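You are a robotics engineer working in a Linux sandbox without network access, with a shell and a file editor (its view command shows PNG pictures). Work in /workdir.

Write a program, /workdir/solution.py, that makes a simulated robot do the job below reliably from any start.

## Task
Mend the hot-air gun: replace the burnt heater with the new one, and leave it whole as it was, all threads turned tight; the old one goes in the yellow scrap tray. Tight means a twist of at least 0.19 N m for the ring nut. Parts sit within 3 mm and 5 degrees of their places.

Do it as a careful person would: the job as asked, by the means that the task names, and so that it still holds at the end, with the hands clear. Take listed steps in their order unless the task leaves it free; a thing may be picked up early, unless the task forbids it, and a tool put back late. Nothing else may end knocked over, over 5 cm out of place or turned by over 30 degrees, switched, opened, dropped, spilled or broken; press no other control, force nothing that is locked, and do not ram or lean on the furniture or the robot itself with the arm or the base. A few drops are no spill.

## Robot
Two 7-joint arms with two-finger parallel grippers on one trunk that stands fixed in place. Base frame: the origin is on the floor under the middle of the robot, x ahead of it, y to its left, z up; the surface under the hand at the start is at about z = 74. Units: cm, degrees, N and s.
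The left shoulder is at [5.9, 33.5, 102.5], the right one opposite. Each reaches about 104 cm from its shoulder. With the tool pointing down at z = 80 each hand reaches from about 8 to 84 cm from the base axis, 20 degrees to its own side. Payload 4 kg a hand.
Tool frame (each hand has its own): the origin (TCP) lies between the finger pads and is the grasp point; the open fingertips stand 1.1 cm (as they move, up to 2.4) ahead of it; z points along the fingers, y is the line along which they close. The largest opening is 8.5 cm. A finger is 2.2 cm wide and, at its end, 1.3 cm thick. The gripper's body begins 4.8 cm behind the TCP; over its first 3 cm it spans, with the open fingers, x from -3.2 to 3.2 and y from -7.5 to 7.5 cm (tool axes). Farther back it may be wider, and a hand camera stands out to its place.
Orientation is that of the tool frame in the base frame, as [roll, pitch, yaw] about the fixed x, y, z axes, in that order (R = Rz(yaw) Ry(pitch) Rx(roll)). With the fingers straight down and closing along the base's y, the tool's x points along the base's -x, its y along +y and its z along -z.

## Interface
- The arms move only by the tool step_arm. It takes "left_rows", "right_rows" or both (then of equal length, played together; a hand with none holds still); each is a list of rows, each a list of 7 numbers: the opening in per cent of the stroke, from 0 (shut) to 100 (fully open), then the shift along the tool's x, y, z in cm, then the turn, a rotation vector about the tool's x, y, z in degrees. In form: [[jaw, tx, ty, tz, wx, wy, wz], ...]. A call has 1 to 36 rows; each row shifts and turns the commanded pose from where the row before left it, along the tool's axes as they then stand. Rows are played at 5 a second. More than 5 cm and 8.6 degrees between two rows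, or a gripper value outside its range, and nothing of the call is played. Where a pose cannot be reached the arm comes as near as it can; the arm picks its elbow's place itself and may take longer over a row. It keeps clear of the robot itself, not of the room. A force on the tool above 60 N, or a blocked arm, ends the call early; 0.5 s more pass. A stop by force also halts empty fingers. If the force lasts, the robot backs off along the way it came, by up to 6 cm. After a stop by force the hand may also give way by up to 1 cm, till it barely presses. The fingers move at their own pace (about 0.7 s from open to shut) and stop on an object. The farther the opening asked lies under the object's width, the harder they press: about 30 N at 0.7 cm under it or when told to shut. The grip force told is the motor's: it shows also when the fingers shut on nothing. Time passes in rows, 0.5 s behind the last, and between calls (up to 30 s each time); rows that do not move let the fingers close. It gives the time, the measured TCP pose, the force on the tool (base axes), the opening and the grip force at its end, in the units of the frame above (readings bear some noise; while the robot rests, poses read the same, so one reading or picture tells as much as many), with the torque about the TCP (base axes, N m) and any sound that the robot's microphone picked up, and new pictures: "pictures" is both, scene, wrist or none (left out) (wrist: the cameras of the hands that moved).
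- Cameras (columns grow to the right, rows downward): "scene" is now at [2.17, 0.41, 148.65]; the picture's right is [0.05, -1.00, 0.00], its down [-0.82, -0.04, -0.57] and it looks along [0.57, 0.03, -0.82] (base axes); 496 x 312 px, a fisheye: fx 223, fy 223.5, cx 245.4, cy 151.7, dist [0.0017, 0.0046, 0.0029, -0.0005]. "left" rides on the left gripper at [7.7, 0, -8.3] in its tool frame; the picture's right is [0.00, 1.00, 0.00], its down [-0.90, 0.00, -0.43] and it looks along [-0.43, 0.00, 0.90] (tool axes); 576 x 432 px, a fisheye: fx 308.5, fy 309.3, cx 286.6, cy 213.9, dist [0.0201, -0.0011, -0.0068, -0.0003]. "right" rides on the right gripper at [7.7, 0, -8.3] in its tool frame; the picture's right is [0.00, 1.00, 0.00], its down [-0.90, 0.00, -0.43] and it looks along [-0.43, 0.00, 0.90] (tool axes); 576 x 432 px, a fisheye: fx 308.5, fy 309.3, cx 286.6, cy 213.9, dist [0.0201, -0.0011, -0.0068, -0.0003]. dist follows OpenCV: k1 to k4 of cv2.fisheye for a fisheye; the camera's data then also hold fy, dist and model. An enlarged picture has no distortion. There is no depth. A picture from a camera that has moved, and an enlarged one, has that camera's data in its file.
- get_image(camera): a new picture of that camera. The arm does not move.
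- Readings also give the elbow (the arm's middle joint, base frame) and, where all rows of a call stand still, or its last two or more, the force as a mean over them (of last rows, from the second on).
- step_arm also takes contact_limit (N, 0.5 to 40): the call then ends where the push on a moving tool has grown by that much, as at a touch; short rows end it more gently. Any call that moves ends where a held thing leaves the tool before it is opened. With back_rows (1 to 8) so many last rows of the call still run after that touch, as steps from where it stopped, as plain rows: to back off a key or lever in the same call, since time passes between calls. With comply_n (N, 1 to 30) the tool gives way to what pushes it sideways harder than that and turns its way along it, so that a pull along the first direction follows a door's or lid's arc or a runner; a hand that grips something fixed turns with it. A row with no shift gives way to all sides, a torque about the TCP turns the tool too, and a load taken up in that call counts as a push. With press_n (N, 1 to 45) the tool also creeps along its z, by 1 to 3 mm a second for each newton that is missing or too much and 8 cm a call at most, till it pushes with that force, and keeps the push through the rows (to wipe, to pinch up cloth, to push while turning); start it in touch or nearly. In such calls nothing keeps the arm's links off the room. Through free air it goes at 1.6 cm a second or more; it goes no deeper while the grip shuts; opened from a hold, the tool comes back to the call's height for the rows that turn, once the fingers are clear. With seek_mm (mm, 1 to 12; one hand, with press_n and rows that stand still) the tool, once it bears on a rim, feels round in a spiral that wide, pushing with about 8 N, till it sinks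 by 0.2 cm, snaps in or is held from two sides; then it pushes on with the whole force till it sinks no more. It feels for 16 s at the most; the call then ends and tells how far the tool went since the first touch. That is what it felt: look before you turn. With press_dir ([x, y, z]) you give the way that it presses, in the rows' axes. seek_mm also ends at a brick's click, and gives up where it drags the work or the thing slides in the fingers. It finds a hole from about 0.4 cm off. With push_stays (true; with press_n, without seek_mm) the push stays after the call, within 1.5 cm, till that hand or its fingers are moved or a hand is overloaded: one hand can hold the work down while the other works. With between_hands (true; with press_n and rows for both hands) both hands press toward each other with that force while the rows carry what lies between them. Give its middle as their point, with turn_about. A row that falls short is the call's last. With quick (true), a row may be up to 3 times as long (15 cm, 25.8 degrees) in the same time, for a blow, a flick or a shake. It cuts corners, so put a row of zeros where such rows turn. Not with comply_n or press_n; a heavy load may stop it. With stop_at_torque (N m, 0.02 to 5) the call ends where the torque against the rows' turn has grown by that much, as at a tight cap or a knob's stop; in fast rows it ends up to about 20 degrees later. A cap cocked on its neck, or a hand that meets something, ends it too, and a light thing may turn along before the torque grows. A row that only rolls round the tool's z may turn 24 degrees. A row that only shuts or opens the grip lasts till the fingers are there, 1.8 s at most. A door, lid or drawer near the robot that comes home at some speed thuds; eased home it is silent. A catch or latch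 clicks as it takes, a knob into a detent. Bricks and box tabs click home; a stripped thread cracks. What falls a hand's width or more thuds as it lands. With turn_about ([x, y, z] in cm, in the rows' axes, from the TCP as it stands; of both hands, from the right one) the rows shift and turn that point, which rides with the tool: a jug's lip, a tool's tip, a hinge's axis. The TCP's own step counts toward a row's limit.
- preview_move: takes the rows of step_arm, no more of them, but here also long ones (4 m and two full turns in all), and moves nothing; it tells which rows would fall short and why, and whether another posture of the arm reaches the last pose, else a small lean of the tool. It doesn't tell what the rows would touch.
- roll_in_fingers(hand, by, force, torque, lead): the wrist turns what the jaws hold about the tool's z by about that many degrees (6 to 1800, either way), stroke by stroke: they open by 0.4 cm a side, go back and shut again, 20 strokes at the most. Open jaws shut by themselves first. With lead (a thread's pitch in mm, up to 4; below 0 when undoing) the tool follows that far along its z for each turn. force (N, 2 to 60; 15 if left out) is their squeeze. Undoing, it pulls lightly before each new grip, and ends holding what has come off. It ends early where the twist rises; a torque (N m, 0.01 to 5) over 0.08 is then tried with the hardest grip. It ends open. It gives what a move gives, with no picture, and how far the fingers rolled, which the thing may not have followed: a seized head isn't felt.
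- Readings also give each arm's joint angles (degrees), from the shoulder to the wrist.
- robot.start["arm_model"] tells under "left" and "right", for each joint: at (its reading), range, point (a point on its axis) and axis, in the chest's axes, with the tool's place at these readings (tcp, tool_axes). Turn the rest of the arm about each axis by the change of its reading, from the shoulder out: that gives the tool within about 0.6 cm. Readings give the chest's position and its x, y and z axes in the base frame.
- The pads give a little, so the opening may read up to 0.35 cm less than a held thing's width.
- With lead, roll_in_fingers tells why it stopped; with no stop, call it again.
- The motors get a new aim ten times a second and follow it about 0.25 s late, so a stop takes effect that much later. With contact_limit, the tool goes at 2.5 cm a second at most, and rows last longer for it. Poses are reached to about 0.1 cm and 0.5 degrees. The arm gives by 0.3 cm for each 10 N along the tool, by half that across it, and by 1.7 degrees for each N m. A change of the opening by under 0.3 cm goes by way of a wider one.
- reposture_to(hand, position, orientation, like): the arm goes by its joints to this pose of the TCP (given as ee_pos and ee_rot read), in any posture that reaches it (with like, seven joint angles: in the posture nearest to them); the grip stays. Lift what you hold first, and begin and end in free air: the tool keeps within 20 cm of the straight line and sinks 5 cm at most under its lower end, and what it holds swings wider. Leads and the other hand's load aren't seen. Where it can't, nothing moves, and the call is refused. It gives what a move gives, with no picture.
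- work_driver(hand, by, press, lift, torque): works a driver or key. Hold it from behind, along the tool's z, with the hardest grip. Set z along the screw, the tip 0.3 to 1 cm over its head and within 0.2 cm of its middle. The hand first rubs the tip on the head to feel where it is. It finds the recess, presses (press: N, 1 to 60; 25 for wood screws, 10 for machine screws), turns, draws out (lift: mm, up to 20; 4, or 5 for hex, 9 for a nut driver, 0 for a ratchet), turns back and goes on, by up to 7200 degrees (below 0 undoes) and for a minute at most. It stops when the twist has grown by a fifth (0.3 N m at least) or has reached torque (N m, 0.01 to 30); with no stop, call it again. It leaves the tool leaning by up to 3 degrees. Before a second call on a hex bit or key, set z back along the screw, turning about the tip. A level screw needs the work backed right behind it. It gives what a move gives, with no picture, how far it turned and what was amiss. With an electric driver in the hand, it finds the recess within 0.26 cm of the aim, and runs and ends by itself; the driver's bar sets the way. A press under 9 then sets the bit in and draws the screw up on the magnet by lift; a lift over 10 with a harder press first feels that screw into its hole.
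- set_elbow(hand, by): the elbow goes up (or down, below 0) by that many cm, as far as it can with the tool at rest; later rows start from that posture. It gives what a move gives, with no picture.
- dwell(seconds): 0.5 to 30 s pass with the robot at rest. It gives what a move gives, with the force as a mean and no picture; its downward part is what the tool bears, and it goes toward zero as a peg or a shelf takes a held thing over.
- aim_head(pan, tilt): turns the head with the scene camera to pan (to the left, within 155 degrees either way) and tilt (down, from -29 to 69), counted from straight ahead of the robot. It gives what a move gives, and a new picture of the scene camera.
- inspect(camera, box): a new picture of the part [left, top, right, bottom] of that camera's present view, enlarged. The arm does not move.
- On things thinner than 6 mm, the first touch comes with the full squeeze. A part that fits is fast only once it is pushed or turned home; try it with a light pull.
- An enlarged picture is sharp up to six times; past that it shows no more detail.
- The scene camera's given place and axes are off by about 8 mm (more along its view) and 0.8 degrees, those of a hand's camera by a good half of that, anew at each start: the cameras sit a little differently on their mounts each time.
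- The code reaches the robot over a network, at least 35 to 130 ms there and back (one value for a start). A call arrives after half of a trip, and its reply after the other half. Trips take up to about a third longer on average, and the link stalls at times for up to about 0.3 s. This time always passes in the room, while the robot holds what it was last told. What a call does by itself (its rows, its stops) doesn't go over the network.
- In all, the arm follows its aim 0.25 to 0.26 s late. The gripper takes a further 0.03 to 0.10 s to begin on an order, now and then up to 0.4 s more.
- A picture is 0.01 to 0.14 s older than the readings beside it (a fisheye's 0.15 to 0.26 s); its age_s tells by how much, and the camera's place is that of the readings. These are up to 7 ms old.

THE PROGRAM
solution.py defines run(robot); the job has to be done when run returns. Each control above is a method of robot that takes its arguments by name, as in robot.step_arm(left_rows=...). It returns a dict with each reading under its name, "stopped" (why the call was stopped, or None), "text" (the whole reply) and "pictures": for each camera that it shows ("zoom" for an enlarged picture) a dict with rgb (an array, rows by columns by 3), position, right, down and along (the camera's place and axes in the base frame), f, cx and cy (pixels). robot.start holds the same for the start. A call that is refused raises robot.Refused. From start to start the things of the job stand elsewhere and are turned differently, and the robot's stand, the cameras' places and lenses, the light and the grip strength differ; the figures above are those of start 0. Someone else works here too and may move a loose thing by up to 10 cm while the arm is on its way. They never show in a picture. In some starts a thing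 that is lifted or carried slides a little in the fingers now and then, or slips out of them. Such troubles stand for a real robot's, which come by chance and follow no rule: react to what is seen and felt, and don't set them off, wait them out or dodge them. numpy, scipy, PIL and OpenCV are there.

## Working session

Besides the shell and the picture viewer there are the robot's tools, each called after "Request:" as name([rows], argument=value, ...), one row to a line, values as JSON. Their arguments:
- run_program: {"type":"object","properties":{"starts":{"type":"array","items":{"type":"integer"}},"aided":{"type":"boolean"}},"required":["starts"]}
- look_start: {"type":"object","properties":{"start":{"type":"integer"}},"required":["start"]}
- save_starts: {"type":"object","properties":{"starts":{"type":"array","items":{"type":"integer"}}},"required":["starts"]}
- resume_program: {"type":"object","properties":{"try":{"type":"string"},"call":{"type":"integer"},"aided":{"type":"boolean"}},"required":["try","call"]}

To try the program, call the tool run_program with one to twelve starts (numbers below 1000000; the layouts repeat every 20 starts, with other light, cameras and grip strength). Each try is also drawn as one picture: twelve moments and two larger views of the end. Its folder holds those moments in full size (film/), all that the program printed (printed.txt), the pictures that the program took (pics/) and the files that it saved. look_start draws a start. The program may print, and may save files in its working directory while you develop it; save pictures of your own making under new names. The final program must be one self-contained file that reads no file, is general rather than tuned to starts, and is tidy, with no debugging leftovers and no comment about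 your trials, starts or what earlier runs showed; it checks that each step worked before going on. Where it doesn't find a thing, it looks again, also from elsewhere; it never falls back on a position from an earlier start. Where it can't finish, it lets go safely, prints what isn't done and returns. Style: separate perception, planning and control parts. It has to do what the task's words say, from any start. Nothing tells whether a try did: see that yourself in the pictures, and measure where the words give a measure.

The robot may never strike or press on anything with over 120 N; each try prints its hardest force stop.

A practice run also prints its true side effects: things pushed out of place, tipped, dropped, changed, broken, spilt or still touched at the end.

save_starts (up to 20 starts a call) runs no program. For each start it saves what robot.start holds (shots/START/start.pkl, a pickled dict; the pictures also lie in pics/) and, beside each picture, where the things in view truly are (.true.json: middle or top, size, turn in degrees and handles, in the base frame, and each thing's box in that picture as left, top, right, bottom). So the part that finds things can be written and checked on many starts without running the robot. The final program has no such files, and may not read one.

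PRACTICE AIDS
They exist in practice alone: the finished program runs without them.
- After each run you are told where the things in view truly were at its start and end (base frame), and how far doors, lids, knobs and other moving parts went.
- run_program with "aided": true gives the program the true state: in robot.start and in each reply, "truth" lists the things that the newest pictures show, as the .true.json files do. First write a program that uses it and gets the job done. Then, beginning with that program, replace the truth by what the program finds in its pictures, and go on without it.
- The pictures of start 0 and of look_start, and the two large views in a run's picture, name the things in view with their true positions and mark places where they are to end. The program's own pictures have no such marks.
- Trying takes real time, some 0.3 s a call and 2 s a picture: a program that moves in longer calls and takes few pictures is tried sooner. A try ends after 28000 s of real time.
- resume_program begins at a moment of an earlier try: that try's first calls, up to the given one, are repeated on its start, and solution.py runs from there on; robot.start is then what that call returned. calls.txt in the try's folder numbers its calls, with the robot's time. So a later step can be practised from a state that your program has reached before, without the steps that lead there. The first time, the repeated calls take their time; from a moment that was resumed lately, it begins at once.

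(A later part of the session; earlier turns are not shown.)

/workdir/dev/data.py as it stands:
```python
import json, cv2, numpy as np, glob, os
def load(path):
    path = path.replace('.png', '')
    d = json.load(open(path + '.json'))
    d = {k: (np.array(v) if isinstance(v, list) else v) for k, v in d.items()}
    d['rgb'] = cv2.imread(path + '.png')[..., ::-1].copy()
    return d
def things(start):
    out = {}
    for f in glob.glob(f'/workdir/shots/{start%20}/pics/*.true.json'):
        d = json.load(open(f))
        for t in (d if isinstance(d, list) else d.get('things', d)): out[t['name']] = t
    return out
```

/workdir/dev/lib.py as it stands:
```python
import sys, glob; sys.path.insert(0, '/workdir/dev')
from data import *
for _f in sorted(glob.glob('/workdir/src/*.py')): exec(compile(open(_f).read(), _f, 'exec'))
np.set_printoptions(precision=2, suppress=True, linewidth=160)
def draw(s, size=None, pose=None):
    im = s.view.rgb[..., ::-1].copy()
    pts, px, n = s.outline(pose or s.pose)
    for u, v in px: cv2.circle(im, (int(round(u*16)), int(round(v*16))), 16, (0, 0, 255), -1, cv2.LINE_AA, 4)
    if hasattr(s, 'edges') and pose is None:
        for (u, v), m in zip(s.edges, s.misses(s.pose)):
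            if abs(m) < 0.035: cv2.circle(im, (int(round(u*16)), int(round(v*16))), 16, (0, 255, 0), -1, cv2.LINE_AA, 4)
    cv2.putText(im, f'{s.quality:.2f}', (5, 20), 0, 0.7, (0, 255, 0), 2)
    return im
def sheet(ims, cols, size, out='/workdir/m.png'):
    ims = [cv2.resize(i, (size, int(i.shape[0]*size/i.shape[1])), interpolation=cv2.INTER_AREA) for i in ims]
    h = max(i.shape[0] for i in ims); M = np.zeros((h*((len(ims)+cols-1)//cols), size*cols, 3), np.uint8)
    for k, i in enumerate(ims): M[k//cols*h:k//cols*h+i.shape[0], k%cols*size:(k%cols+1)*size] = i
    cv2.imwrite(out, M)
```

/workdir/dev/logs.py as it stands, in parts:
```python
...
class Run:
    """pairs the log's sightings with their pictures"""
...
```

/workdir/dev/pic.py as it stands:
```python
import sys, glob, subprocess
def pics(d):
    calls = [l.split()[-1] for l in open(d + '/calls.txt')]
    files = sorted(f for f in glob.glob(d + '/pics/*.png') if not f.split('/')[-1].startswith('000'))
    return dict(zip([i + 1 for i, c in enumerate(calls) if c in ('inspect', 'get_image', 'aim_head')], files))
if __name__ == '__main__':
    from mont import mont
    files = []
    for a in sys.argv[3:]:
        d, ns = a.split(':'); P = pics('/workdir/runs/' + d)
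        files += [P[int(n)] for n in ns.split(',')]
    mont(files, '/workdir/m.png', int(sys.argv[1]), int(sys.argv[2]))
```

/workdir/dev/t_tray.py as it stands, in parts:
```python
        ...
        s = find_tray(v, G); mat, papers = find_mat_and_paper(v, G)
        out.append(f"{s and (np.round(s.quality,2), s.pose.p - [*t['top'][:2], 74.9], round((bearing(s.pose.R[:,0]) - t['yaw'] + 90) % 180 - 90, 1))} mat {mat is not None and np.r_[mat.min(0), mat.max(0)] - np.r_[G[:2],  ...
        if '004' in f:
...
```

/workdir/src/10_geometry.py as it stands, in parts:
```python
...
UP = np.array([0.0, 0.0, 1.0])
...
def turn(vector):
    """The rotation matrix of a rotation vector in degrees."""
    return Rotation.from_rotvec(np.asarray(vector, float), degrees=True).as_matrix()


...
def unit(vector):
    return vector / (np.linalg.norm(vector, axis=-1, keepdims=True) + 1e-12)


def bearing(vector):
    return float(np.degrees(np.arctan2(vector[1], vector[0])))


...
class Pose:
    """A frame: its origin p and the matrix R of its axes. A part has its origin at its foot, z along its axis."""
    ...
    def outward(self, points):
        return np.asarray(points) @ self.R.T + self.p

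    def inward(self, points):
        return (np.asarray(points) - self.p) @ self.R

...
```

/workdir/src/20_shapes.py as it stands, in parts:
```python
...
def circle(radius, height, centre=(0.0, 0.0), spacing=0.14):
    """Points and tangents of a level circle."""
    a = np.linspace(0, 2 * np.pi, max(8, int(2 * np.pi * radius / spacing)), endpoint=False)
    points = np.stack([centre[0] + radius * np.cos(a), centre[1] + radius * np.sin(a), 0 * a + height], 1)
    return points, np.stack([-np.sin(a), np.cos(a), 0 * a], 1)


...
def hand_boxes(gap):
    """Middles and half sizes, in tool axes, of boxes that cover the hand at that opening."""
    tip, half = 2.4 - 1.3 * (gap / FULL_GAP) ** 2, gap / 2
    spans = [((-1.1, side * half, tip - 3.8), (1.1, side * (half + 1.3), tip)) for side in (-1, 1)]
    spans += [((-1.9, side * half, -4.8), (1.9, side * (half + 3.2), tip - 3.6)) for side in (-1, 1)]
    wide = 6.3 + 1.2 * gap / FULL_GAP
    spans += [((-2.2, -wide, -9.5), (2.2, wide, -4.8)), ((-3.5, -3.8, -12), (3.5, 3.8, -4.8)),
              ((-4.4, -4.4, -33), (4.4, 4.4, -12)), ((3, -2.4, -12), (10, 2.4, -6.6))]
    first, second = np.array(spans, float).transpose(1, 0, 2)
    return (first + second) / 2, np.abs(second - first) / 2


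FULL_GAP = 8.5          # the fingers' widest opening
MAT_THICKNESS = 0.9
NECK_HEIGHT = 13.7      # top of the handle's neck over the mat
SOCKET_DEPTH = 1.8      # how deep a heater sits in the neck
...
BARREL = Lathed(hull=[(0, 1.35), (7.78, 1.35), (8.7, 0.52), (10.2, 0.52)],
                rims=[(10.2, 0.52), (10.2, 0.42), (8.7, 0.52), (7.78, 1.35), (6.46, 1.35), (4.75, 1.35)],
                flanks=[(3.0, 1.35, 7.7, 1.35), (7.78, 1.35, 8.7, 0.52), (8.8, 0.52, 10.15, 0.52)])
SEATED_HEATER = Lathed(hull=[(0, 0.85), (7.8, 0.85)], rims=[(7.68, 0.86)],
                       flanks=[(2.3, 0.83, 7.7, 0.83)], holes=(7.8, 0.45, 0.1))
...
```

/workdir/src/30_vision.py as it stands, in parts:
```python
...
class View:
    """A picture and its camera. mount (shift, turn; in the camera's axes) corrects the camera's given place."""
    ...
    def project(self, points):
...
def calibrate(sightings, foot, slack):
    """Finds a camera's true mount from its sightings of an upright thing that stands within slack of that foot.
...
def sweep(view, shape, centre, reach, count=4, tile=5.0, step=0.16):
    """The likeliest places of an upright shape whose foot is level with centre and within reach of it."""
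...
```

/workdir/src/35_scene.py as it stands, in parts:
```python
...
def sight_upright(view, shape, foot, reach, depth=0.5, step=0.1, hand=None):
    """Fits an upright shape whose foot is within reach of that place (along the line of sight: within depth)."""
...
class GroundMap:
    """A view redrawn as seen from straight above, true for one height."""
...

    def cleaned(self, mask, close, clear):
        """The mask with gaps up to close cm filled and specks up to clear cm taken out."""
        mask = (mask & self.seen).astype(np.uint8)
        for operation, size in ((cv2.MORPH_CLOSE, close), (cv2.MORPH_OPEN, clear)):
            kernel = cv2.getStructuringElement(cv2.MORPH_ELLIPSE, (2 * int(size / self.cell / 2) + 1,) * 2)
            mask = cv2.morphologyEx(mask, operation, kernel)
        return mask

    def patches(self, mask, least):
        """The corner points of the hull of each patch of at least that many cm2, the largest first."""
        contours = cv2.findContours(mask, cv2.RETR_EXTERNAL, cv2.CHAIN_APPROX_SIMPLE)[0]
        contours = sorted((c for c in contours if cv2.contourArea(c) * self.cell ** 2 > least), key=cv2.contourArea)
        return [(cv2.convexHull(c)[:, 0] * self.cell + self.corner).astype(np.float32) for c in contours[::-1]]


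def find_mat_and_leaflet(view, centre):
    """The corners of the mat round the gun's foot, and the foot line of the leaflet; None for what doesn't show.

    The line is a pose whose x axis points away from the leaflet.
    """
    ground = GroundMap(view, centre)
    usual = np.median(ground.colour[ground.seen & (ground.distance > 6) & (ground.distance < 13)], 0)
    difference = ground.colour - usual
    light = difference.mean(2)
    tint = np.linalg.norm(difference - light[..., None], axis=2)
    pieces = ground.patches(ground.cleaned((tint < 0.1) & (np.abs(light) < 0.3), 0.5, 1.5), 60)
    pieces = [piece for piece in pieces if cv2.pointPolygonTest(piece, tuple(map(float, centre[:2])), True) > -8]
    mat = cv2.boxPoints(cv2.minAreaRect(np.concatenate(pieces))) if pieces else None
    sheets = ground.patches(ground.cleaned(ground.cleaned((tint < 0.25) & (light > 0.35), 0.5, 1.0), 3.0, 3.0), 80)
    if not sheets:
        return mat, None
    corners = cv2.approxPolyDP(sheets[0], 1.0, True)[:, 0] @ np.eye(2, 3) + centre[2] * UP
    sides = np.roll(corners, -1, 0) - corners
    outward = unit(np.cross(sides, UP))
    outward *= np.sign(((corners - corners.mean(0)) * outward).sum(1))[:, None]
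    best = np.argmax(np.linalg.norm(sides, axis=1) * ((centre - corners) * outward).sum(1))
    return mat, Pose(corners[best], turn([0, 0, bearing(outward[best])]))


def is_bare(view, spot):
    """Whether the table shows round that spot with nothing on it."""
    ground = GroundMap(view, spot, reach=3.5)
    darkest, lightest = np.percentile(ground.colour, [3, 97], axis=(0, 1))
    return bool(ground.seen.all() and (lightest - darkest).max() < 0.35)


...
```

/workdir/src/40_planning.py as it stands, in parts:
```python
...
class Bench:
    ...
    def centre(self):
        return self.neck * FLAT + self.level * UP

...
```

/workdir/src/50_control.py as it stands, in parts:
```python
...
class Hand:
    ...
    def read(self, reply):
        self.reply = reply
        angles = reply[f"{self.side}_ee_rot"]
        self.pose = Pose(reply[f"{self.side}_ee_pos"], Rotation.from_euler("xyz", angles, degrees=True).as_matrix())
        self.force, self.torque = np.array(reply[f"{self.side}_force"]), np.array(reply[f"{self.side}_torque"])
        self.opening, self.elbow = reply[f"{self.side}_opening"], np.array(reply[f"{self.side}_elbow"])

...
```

View /workdir/m.png

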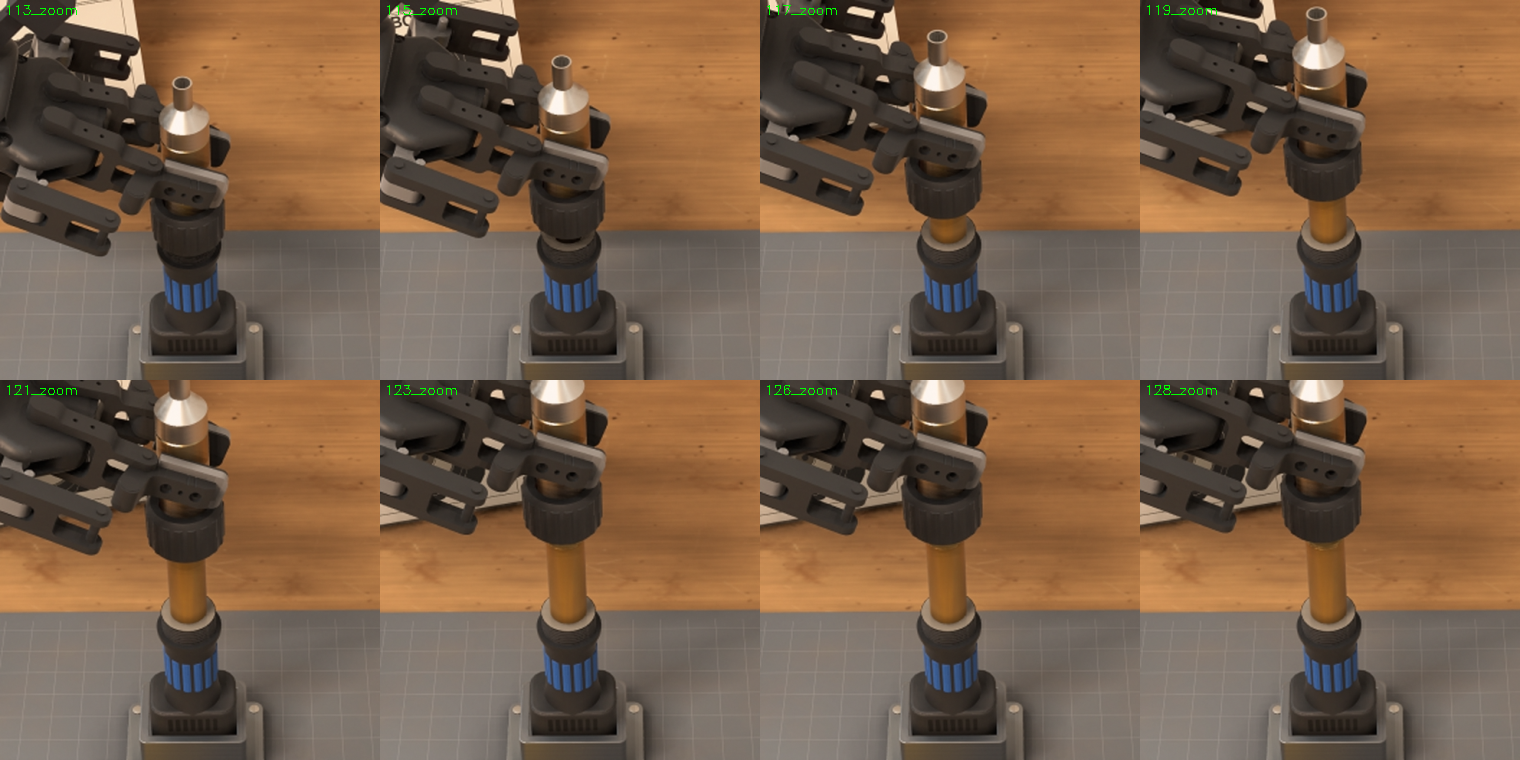

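```bash
cd /workdir && python3 - <<'EOF'
import glob,re,numpy as np
for f in sorted(glob.glob('runs/01[5-7]*/log.txt')):
    out=[]
    for l in open(f):
        if ' held ' in l:
            s=np.array([float(x) for x in re.findall(r'-?\d+\.?\d*', l.split('slid')[1])]); q=float(l.split(' q ')[1].split()[0])
            out.append((np.linalg.norm(s),q))
    out=np.array(out); print(f, len(out), 'max slid', np.sort(out[:,0])[-3:].round(2), 'min q', np.sort(out[:,1])[:3])
EOF
grep -h "tilt" runs/017_*/log.txt | grep -v "/0" | cut -c1-170 | head -20
```

```text
runs/015_start0/log.txt 12 max slid [  0.6    1.42 111.94] min q [0.86 0.87 0.88]
runs/015_start18/log.txt 1 max slid [0.46] min q [0.94]
runs/015_start4/log.txt 13 max slid [  0.77   0.81 112.5 ] min q [0.73 0.75 0.79]
runs/015_start5/log.txt 19 max slid [  3.03   3.15 112.29] min q [0.77 0.78 0.82]
runs/017_start1016/log.txt 12 max slid [0.09 0.17 0.19] min q [0.86 0.88 0.89]
runs/017_start103/log.txt 12 max slid [0.15 0.18 0.25] min q [0.77 0.84 0.89]
runs/017_start13/log.txt 12 max slid [0.12 0.12 0.13] min q [0.75 0.79 0.83]
[126 252]   held burnt heater err [-0.21 -0.02  0.09] tilt 79.7/80 q 0.86 grip [0.13 0.07 0.75] slid [-0.04  0.02  0.02]
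[124 264]   held burnt heater err [ 0.05  0.09 -0.02] tilt 79.3/80 q 0.77 grip [-0.23  0.05  0.65] slid [-0.02  0.02  0.04]
[174 343]   held steel barrel err [0.03 0.1  0.  ] tilt 0.3/1 q 0.90 grip [-0.09  0.05 -0.23] slid [-0.01 -0.    0.  ]
[175 343]     fused steel barrel err [0.03 0.09 0.05] tilt 0.6/1 q2 0.80 by [-0.   -0.02  0.05]
[120 251]   held burnt heater err [-0.02  0.01  0.07] tilt 70.2/70 q 0.87 grip [ 0.05 -0.05  0.74] slid [ 0.01  0.03 -0.02]
[132 273]   held burnt heater err [-0.07  0.05  0.  ] tilt 79.8/80 q 0.94 grip [-0.16  0.04  0.78] slid [-0.  0. -0.]
[125 266]   held burnt heater err [ 0.09 -0.03  0.11] tilt 79.8/80 q 0.85 grip [0.02 0.16 0.76] slid [ 0.05  0.02 -0.05]
[125 283]   held burnt heater err [ 0.02 -0.01 -0.02] tilt 80.2/80 q 0.86 grip [ 0.04 -0.03  1.08] slid [-0.07  0.    0.12]
[141 312]   held new heater err [-0.03 -0.1   0.02] tilt 0.7/1 q 0.89 grip [-0.   -0.03  0.01] slid [-0.01 -0.05  0.09]
[163 340]   held mica hood err [-0.05 -0.1  -0.  ] tilt 0.8/1 q 0.93 grip [ 0.08 -0.03 -0.07] slid [ 0.06  0.   -0.08]
[142 300]   held burnt heater err [-0.04 -0.12  0.1 ] tilt 79.6/80 q 0.94 grip [-0.1  -0.12  0.64] slid [0.02 0.03 0.  ]
[120 271]   held burnt heater err [-0.06  0.03  0.09] tilt 79.6/80 q 0.87 grip [-0.04 -0.02  0.73] slid [ 0.01  0.02 -0.03]
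[136 299]   held new heater err [-0.11  0.03 -0.02] tilt 0.6/1 q 0.92 grip [-0.08 -0.01  0.04] slid [-0.07  0.01  0.17]
[122 270]   held burnt heater err [ 0.05  0.14 -0.02] tilt 49.8/50 q 0.81 grip [-0.22  0.06  0.79] slid [-0.12 -0.    0.1 ]
[140 307]   held new heater err [0.06 0.01 0.05] tilt 0.6/1 q 0.92 grip [-0.15  0.05  0.19] slid [-0.21  0.08  0.14]
[120 258]   held burnt heater err [0.03 0.08 0.06] tilt 70.5/71 q 0.76 grip [-0.09  0.08  0.79] slid [-0.03  0.01  0.02]
[136 285]   held new heater err [0.07 0.07 0.01] tilt 0.5/1 q 0.92 grip [-0.12  0.08  0.17] slid [-0.09  0.07  0.15]Traceback (most recent call last):
  File "<stdin>", line 8, in <module>
IndexError: too many indices for array: array is 1-dimensional, but 2 were indexed
```

```bash
cd /workdir && cat > dev/t_leaf2.py <<'EOF'
from lib import *
from pic import pics
import re, os
def nums(s): return np.array([float(x) for x in re.findall(r'-?\d+\.?\d*', s)])
ims=[]
for d in sorted(glob.glob('/workdir/runs/01[57]_*')):
    st=int(d.split('start')[1]); T=things(st % 20); G=np.array([*T['ring nut']['centre'][:2], 74.9])
    row=[]
    for f in sorted(glob.glob(d+'/pics/*_left.png'))[1:3]:
        v=View(load(f)); mat,leaf=find_mat_and_leaflet(v,G)
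        row.append((None if leaf is None else (round(leaf.inward(G)[0],1), round(bearing(leaf.R[:,0])%360)), None if mat is None else np.r_[(mat-G[:2]).min(0),(mat-G[:2]).max(0)].round(1).tolist()))
        im=v.rgb[...,::-1].copy()
        if leaf is not None:
            for t in np.arange(-40,40,2): cv2.circle(im, tuple(int(a) for a in v.project(leaf.outward([0,t,0]))),2,(0,0,255),-1)
        ims.append(im)
    print(st, *row)
sheet(ims,8,240)
EOF
cd dev && python3 t_leaf2.py | sed 's/np.float64//g'
```

```text
0 (((21.4), 187), [-15.0, -19.5, 12.5, 20.5]) (((21.3), 187), [-15.0, -20.7, 12.7, 19.2])
18 (((16.5), 174), [-14.5, -19.8, 13.2, 20.0]) (((16.4), 175), [-15.2, -20.2, 12.8, 20.1])
4 (((19.2), 182), [-14.7, -20.2, 12.9, 19.3]) (((19.1), 181), [-14.7, -19.4, 12.9, 20.1])
5 (((17.6), 170), [-15.3, -20.1, 13.1, 20.4]) (((17.2), 170), [-15.4, -20.1, 13.1, 20.4])
1016 (((22.9), 184), [-15.2, -20.5, 12.0, 19.0]) (((24.2), 183), [-14.0, -19.5, 13.2, 20.0])
103 (((24.6), 192), [-14.0, -19.2, 12.5, 19.2]) (((23.0), 189), [-14.0, -18.5, 12.3, 19.5])
13 (((17.3), 180), [-15.5, -21.2, 12.3, 19.0]) (((19.2), 183), [-14.5, -19.8, 13.9, 20.7])
17 (((24.9), 194), [-14.8, -19.7, 12.0, 19.0]) (((25.7), 193), [-13.9, -19.0, 13.3, 20.2])
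18 (((16.4), 174), [-14.5, -19.7, 13.0, 20.0]) (((16.4), 175), [-15.2, -20.0, 12.8, 20.1])
19 (((20.2), 177), [-14.5, -19.8, 12.5, 6.2]) (((20.5), 176), [-14.3, -18.5, 12.7, 20.0])
2 (((21.4), 185), [-13.5, -18.8, 13.3, 19.5]) (((19.5), 184), [-15.0, -18.8, 11.5, 19.5])
21 (((19.6), 186), [-14.7, -19.6, 12.4, 19.1]) (((20.9), 187), [-14.3, -19.0, 12.9, 19.7])
26 (((22.9), 181), [-15.3, -19.2, 11.5, 19.5]) (((26.0), 183), [-13.9, -19.8, 13.3, 19.4])
29 (((18.9), 175), [-14.0, -19.2, 13.0, 19.5]) (((17.9), 175), [-14.7, -19.0, 12.3, 19.5])
34 (((22.8), 177), [-15.0, -19.0, 12.2, 20.2]) (((22.5), 175), [-14.5, -20.8, 12.7, 18.7])
7 (((23.5), 182), [-15.0, -20.0, 12.5, 19.5]) (((23.9), 181), [-14.3, -19.5, 13.2, 20.0])
```

View /workdir/m.png

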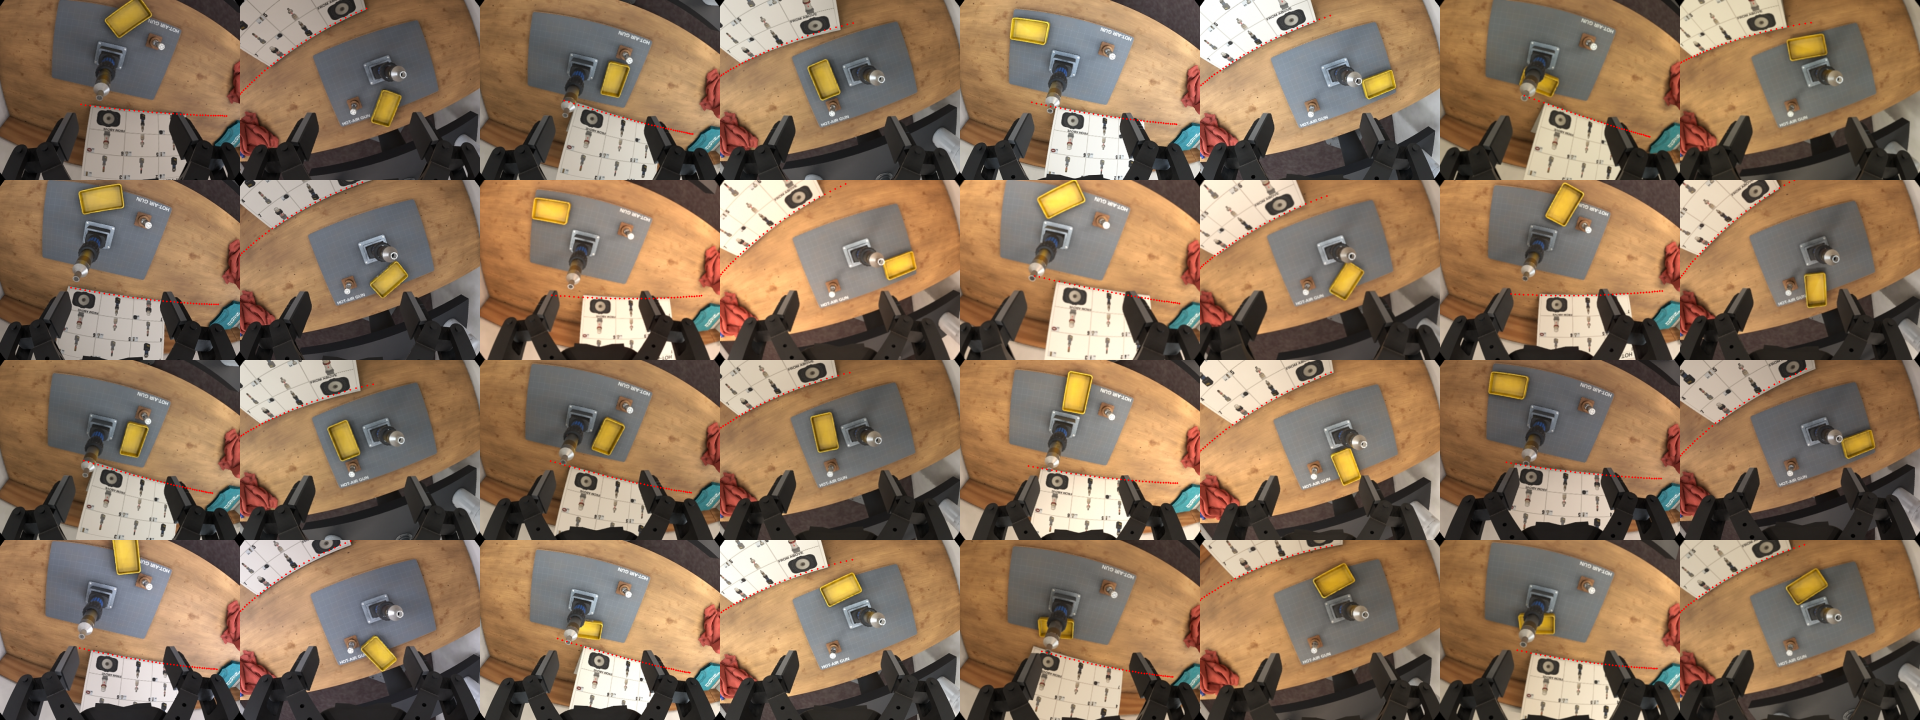

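```bash
cd /workdir && cat > dev/t_leaf3.py <<'EOF'
from logs import *
for d in sorted(glob.glob('/workdir/runs/01[57]_*')):
    try: R=Run(d)
    except Exception as e: print(d, 'no survey'); R=None
    st=int(d.split('start')[1]); T=things(st % 20); G=np.array([*T['ring nut']['centre'][:2], 74.9])
    row=[]
    for f in sorted(glob.glob(d+'/pics/*_left.png'))[1:3]:
        v=View(load(f), R.mount if R else np.zeros(6)); g=GroundMap(v,G)
        usual = np.median(g.colour[g.seen & (g.distance > 6) & (g.distance < 13)], 0)
        dif=g.colour-usual; light=dif.mean(2); warm=dif[...,0]-dif[...,2]; tint=np.linalg.norm(dif-light[...,None],axis=2)
        rel=g.points-G
        wood=g.seen&(np.abs(rel[...,1])>22)&(np.abs(rel[...,1])<28)&(np.abs(rel[...,0])<11)
        leaf=g.seen&(rel[...,0]>30)&(rel[...,1]>8)&(rel[...,1]<22)&(light>0.2)
        row.append(f'wood tint {np.percentile(tint[wood],[2,50])} light {np.percentile(light[wood],[50,98])} leaf {np.percentile(tint[leaf],[50,90]) if leaf.any() else 0} {np.percentile(light[leaf],[50]) if leaf.any() else 0}')
    print(st, ' | '.join(row))
EOF
cd dev && python3 t_leaf3.py
```

```text
0 wood tint [0.38 0.42] light [0.19 0.35] leaf [0.11 0.12] [0.56] | wood tint [0.37 0.44] light [0.18 0.33] leaf [0.11 0.12] [0.55]
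18 wood tint [0.35 0.41] light [0.2  0.45] leaf [0.07 0.07] [0.7] | wood tint [0.35 0.42] light [0.14 0.38] leaf [0.06 0.07] [0.68]
4 wood tint [0.39 0.44] light [0.09 0.32] leaf [0.11 0.11] [0.51] | wood tint [0.39 0.45] light [0.05 0.3 ] leaf [0.1  0.11] [0.58]
5 wood tint [0.43 0.45] light [0.16 0.28] leaf [0.11 0.12] [0.58] | wood tint [0.39 0.42] light [0.15 0.29] leaf [0.07 0.1 ] [0.65]
1016 wood tint [0.38 0.41] light [0.15 0.3 ] leaf [0.09 0.09] [0.53] | wood tint [0.4  0.45] light [0.12 0.25] leaf [0.1  0.11] [0.5]
103 wood tint [0.4  0.45] light [0.13 0.32] leaf [0.06 0.09] [0.52] | wood tint [0.15 0.45] light [-0.    0.27] leaf [0.05 0.09] [0.49]
13 wood tint [0.41 0.43] light [0.16 0.26] leaf [0.05 0.09] [0.55] | wood tint [0.4  0.43] light [0.1  0.28] leaf [0.07 0.12] [0.65]
17 wood tint [0.39 0.43] light [0.23 0.37] leaf [0.09 0.13] [0.58] | wood tint [0.35 0.42] light [0.15 0.36] leaf [0.08 0.1 ] [0.56]
18 wood tint [0.34 0.4 ] light [0.2  0.45] leaf [0.06 0.07] [0.71] | wood tint [0.35 0.42] light [0.14 0.39] leaf [0.06 0.07] [0.68]
19 wood tint [0.34 0.38] light [0.21 0.38] leaf [0.06 0.07] [0.66] | wood tint [0.32 0.41] light [0.1  0.35] leaf [0.08 0.09] [0.65]
2 wood tint [0.37 0.42] light [0.17 0.36] leaf [0.04 0.07] [0.6] | wood tint [0.34 0.43] light [0.11 0.31] leaf [0.07 0.08] [0.53]
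21 wood tint [0.41 0.45] light [0.17 0.35] leaf [0.11 0.12] [0.66] | wood tint [0.11 0.45] light [0.06 0.31] leaf [0.11 0.12] [0.57]
26 wood tint [0.35 0.42] light [0.12 0.38] leaf [0.1 0.1] [0.54] | wood tint [0.13 0.45] light [0.01 0.38] leaf [0.11 0.11] [0.54]
/workdir/runs/017_start29 no survey
29 wood tint [0.37 0.41] light [0.14 0.31] leaf [0.06 0.08] [0.51] | wood tint [0.08 0.4 ] light [0.05 0.3 ] leaf [0.03 0.06] [0.59]
34 wood tint [0.38 0.43] light [0.18 0.36] leaf [0.09 0.09] [0.66] | wood tint [0.29 0.43] light [0.06 0.32] leaf [0.07 0.07] [0.59]
7 wood tint [0.37 0.42] light [0.11 0.37] leaf [0.08 0.12] [0.67] | wood tint [0.35 0.41] light [0.08 0.26] leaf [0.07 0.08] [0.53]
```

```bash
cd /workdir && cut -c1-200 runs/017_start29/log.txt; cat > dev/t_29.py <<'EOF'
from logs import *
from pic import pics
d='/workdir/runs/017_start29'; P=pics(d); T=things(9); N=np.array([*T['ring nut']['centre'][:2], 88.6]); print(N, sorted(P))
S=[sight_upright(View(load(P[n])), BARREL, N, 1.8, depth=2.4, step=0.12) for n in (7,9,12,15,17)]
mount,neck=calibrate(S,N,10); print(mount,neck)
ims=[]
for n in (6,11):
    v=View(load(P[n]),mount); G=neck-13.7*UP; mat,leaf=find_mat_and_leaflet(v,G); print(leaf.p-G,bearing(leaf.R[:,0]))
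    g=GroundMap(v,G); usual = np.median(g.colour[g.seen & (g.distance > 6) & (g.distance < 13)], 0)
    dif=g.colour-usual; light=dif.mean(2); tint=np.linalg.norm(dif-light[...,None],axis=2)
    m=g.cleaned(g.cleaned((tint < 0.25) & (light > 0.35), 0.5, 1.0), 3.0, 3.0)
    im=(np.exp(g.colour)-12).clip(0,255).astype(np.uint8)[...,::-1].copy(); im2=im.copy(); im2[m>0]=(0,0,255); ims+=[im,im2]
sheet(ims,4,400)
EOF
cd dev; python3 t_29.py
```

```text
[4 3]   see steel barrel err [-0.85  0.47  1.43] tilt 0.6/0 q 0.83 off [-1.22 -0.05  1.28]
[7 13]   see steel barrel err [ 0.56  0.18 -0.37] tilt 0.8/0 q 0.92 off [ 1.42 -0.26 -1.8 ]
[9 17]   see steel barrel err [-0.02  0.34 -0.59] tilt 0.7/0 q 0.89 off [-0.63  0.19 -0.23]
[12 20]   see steel barrel err [-0.27  0.03 -0.59] tilt 0.7/0 q 0.90 off [-0.61 -0.25 -0.11]
[15 25]   see steel barrel err [ 0.01 -0.2  -0.68] tilt 0.4/0 q 0.93 off [-0.08 -0.38 -0.16]
[17 27]   see steel barrel err [-0.03 -0.48 -0.48] tilt 0.3/0 q 0.90 off [-0.1  -0.57  0.08]
[18 27] nut_height -0.8
[18 27]   tray (array([62.74,  0.2 , 74.94]), 95, 0.48) [62.8, 0.5, 75.3]
[18 27]   tray (array([62.91,  0.48, 74.96]), 96, 0.9) [62.8, 0.5, 75.3]
[19 27]   see new heater err [ 0.01 -0.08  0.01] tilt 0.3/0 q 0.63 off [ 0.05  0.01 -0.05]
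[20 27]   see new heater err [ 20.24 -14.26  -1.24] tilt 0.1/0 q 0.00 off [-0.07 -0.33 -1.3 ]
Stopped: the hand finds no clear way. Not done: look over the bench; take off the ring nut and the barrel; take off the mica hood; put the burnt heater in the scrap tray; fit the new heater; put the m
The hand isn't clear of the bench: the hand finds no clear way.
[53.3 -2.5 88.6] [2, 3, 4, 6, 7, 9, 11, 12, 15, 17, 18, 19, 20]
[-0.    0.14 -0.62  0.73 -0.12 -0.08] [53.36 -2.51 88.66]
[19.75 17.    0.  ] -99.1301764822787
[21.75 33.75  0.  ] 174.48852253815667
```

View /workdir/m.png

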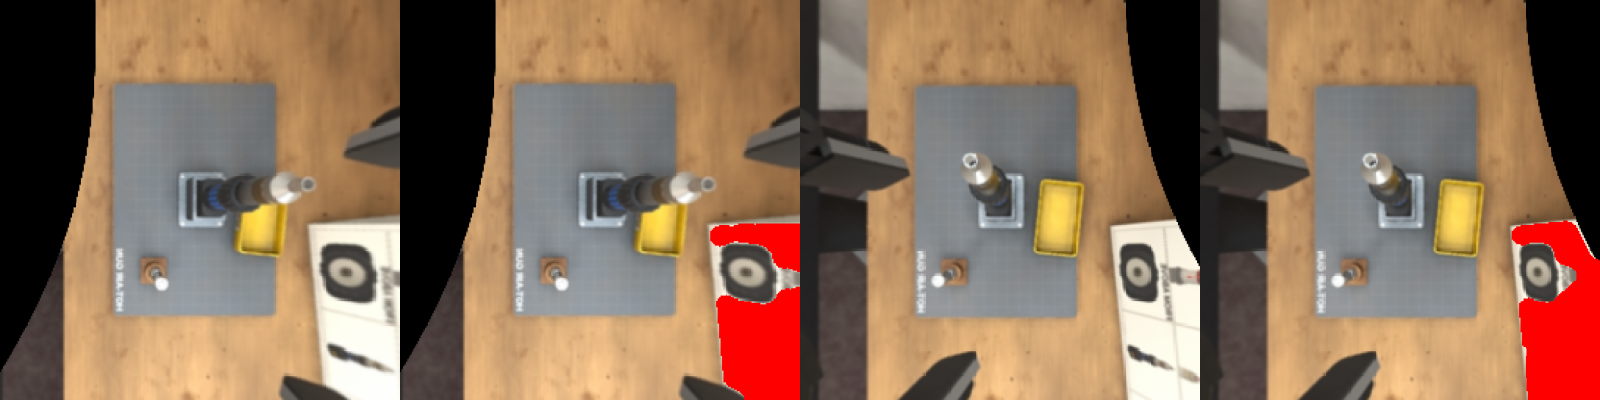

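```bash
cd /workdir && cp -r src src_v2 && python3 - <<'EOF'
import re
def sub(path, old, new):
    s = open(path).read(); assert s.count(old) == 1, (path, old, s.count(old)); open(path, 'w').write(s.replace(old, new))

sub('src/20_shapes.py', """              ((-4.4, -4.4, -33), (4.4, 4.4, -12)), ((3, -2.4, -12), (10, 2.4, -6.6))]""",
"""              ((-4.4, -4.4, -33), (4.4, 4.4, -12)), ((-5.4, -2.5, -13.5), (0, 2.5, -7.8)), ((3, -2.4, -12), (10, 2.4, -6.6))]""")
sub('src/20_shapes.py', "MAT_THICKNESS = 0.9\n", "MAT_SIZE, MAT_THICKNESS = (27.5, 39.5), 0.9\n")

s = open('src/35_scene.py').read()
a, b = s.index('def find_mat_and_leaflet'), s.index('def is_bare')
s = s[:a] + '''def find_mat(views, centre):
    """The corners of the mat round the gun's foot, or None."""
    groups = []
    for view in views:
        ground = GroundMap(view, centre)
        light, tint = ground.against_middle()
        pieces = ground.patches(ground.cleaned((tint < 0.1) & (np.abs(light) < 0.3), 0.5, 1.5), 60)
        groups.append([piece for piece in pieces if cv2.pointPolygonTest(piece, tuple(map(float, centre[:2])), True) > -8])
    boxes = [cv2.minAreaRect(np.concatenate(pieces)) for pieces in groups + [sum(groups, [])] if pieces]
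    misfits = [np.abs(np.sort(box[1]) - MAT_SIZE).max() for box in boxes]
    return cv2.boxPoints(boxes[np.argmin(misfits)]) if boxes and min(misfits) < 4 else None


def find_leaflet(view, centre):
    """The foot line of the white leaflet behind the gun, as a pose whose x axis points away from it; or None."""
    ground = GroundMap(view, centre)
    light, tint = ground.against_middle()
    white = (tint < 0.25) & (light > 0.3) & (ground.points[..., 0] > centre[0] + 8)
    pieces = ground.patches(ground.cleaned(ground.cleaned(white, 0.5, 0.6), 3.0, 2.0), 25)
    if not pieces:
        return None
    corners = cv2.approxPolyDP(cv2.convexHull(np.concatenate(pieces)), 1.0, True)[:, 0] @ np.eye(2, 3) + centre[2] * UP
    sides = np.roll(corners, -1, 0) - corners
    outward = unit(np.cross(sides, UP))
    outward *= np.sign(((corners - corners.mean(0)) * outward).sum(1))[:, None]
    facing = (outward[:, 0] < -0.75) & (((centre - corners) * outward).sum(1) > 10)
    best = np.argmax(np.linalg.norm(sides, axis=1) * facing)
    return Pose(corners[best], turn([0, 0, bearing(outward[best])])) if facing[best] else None


''' + s[b:]
s = s.replace('''    def cleaned(self, mask, close, clear):''', '''    def against_middle(self):
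        """How much lighter each cell is than the ground round the middle, and how far its tint differs."""
        difference = self.colour - np.median(self.colour[self.seen & (self.distance > 6) & (self.distance < 13)], 0)
        light = difference.mean(2)
        return light, np.linalg.norm(difference - light[..., None], axis=2)

    def cleaned(self, mask, close, clear):''')
open('src/35_scene.py', 'w').write(s)
EOF
cat > dev/t_leaf2.py <<'EOF'
from logs import *
rng=np.random.default_rng(0)
for d in sorted(glob.glob('/workdir/runs/01[57]_*')):
    try: R=Run(d); mount=R.mount
    except Exception as e: mount=np.array([0,0.14,-0.62,0.73,-0.12,-0.08])
    st=int(d.split('start')[1]); T=things(st % 20); G=np.array([*T['ring nut']['centre'][:2], 74.9])
    out=[]
    for k in range(3):
        V=[View(load(f),mount+rng.normal(0,0.1,6)*(k>0)) for f in sorted(glob.glob(d+'/pics/*_left.png'))[1:3]]
        mat=find_mat(V,G); L=[find_leaflet(v,G) for v in V]
        out.append(' '.join('None' if l is None else f'{l.inward(G)[0]:.1f}/{bearing(l.R[:,0])%360:.0f}' for l in L))
    print(st, None if mat is None else np.r_[(mat-G[:2]).min(0),(mat-G[:2]).max(0)].round(1), ' | '.join(out))
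EOF
cd dev && python3 t_leaf2.py
```

```text
0 [-14.7 -19.8  12.8  19.8] 20.8/187 21.2/187 | 20.9/186 21.4/186 | 20.9/186 21.4/186
18 [-14.8 -19.8  12.5  19.5] 14.9/173 16.1/174 | 15.0/172 16.0/174 | 14.7/173 15.5/173
4 [-14.8 -19.5  12.2  19.5] 14.7/173 19.3/181 | 14.4/173 19.0/181 | 14.7/173 19.0/181
5 [-14.7 -19.2  12.3  19.8] 16.9/171 17.4/171 | 17.2/171 18.1/172 | 16.9/171 18.1/172
1016 [-14.2 -19.2  13.   20. ] 22.9/184 23.5/183 | 23.1/184 23.4/183 | 22.9/184 23.8/183
103 [-14.2 -19.5  12.8  19.5] 23.2/190 24.1/190 | 23.0/190 24.1/190 | 23.5/190 24.0/190
13 [-15.  -19.2  12.2  19.7] 17.9/183 18.2/183 | 17.9/183 18.2/183 | 18.2/183 17.7/183
17 [-14.2 -19.5  13.   20. ] 25.9/195 25.4/193 | 25.9/195 25.2/193 | 25.6/196 25.8/193
18 [-14.3 -19.5  13.   19.7] 15.5/174 16.3/174 | 15.9/175 16.6/174 | 14.4/172 15.7/173
19 [-15.  -19.8  12.5  19.8] 20.2/176 20.4/175 | 20.2/176 20.6/176 | 19.9/176 20.5/175
2 [-14.7 -19.8  12.8  19.5] 21.7/187 20.7/184 | 21.2/185 20.4/184 | 21.1/185 20.7/184
21 [-14.5 -19.8  12.7  19.5] 19.7/187 20.5/187 | 19.7/187 20.4/187 | 19.9/187 20.2/187
26 [-14.7 -20.   12.5  19.2] 25.0/184 25.1/183 | 24.1/182 24.7/182 | 24.0/182 24.7/182
29 [-14.5 -19.5  12.8  20. ] 18.2/175 18.4/175 | 18.5/175 18.4/174 | 18.5/175 18.4/174
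34 [-14.5 -19.8  13.   19.7] 21.8/174 22.3/174 | 22.1/174 22.2/174 | 22.0/175 22.6/175
7 [-14.8 -19.5  12.7  19.8] 23.1/182 24.0/182 | 23.1/183 24.0/182 | 24.0/184 23.6/181
```

```bash
cd /workdir && cat > dev/t_rack.py <<'EOF'
from logs import *
import time
for d in sorted(glob.glob('/workdir/runs/01[57]_*')):
    try: R=Run(d); mount=R.mount
    except Exception as e: mount=np.array([0,0.14,-0.62,0.73,-0.12,-0.08])
    st=int(d.split('start')[1]); T=things(st % 20); G=np.array([*T['ring nut']['centre'][:2], 74.95]); H=np.array([*T['new heater']['centre'][:2],75.3])
    V=[View(load(f),mount) for f in sorted(glob.glob(d+'/pics/*_left.png'))[1:3]]
    out=[]; t0=time.time()
    for v in V:
      for foot in sweep(v, SEATED_HEATER, G+0.4*UP, 30, count=3):
        S=[sight_upright(w, SEATED_HEATER, foot, 0.5, depth=0.1) for w in V]
        out.append(f'{"*" if np.linalg.norm(foot-H)<1 else " "}{S[0].quality:.2f}/{S[1].quality:.2f}')
    print(st, ' '.join(out), round(time.time()-t0,1))
EOF
cd dev && python3 t_rack.py
```

```text
0 *0.82/0.71  0.39/0.07  0.23/0.19 *0.83/0.71  0.27/0.35  0.31/0.27 9.0
18 *0.81/0.63  0.30/0.20  0.32/0.20 *0.82/0.65  0.26/0.45  0.17/0.23 9.3
4 *0.80/0.63  0.34/0.21  0.25/0.19 *0.81/0.64  0.23/0.40  0.25/0.24 9.4
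5 *0.80/0.51  0.28/0.10  0.30/0.09 *0.81/0.53  0.14/0.35  0.18/0.17 9.2
1016 *0.88/0.77  0.26/0.16  0.27/0.12 *0.88/0.76  0.17/0.39  0.28/0.24 8.9
103 *0.51/0.40  0.33/0.00  0.42/0.23 *0.49/0.40  0.15/0.34  0.17/0.16 8.6
13 *0.58/0.55  0.26/0.14  0.27/0.10 *0.58/0.56  0.18/0.33  0.16/0.26 9.2
17 *0.66/0.63  0.29/0.14  0.32/0.00 *0.67/0.60  0.26/0.35  0.15/0.24 8.4
18 *0.74/0.62  0.38/0.23  0.29/0.25 *0.74/0.62  0.20/0.39  0.14/0.26 8.4
19 *0.79/0.64  0.36/0.15  0.32/0.00 *0.81/0.63  0.23/0.40  0.16/0.13 8.6
2 *0.69/0.55  0.31/0.18  0.31/0.17 *0.69/0.56  0.20/0.38  0.27/0.25 8.9
21 *0.83/0.73  0.35/0.15  0.27/0.14 *0.82/0.74  0.16/0.39  0.16/0.21 7.6
26 *0.81/0.62  0.32/0.16  0.21/0.13 *0.81/0.62  0.21/0.35  0.16/0.26 7.3
29 *0.73/0.57  0.30/0.17  0.32/0.17 *0.75/0.56  0.18/0.43  0.20/0.18 6.7
34 *0.78/0.62  0.31/0.13  0.12/0.09 *0.79/0.63  0.17/0.35  0.22/0.15 8.8
7 *0.81/0.58  0.28/0.12  0.22/0.10 *0.78/0.58  0.21/0.36  0.21/0.18 8.0
```

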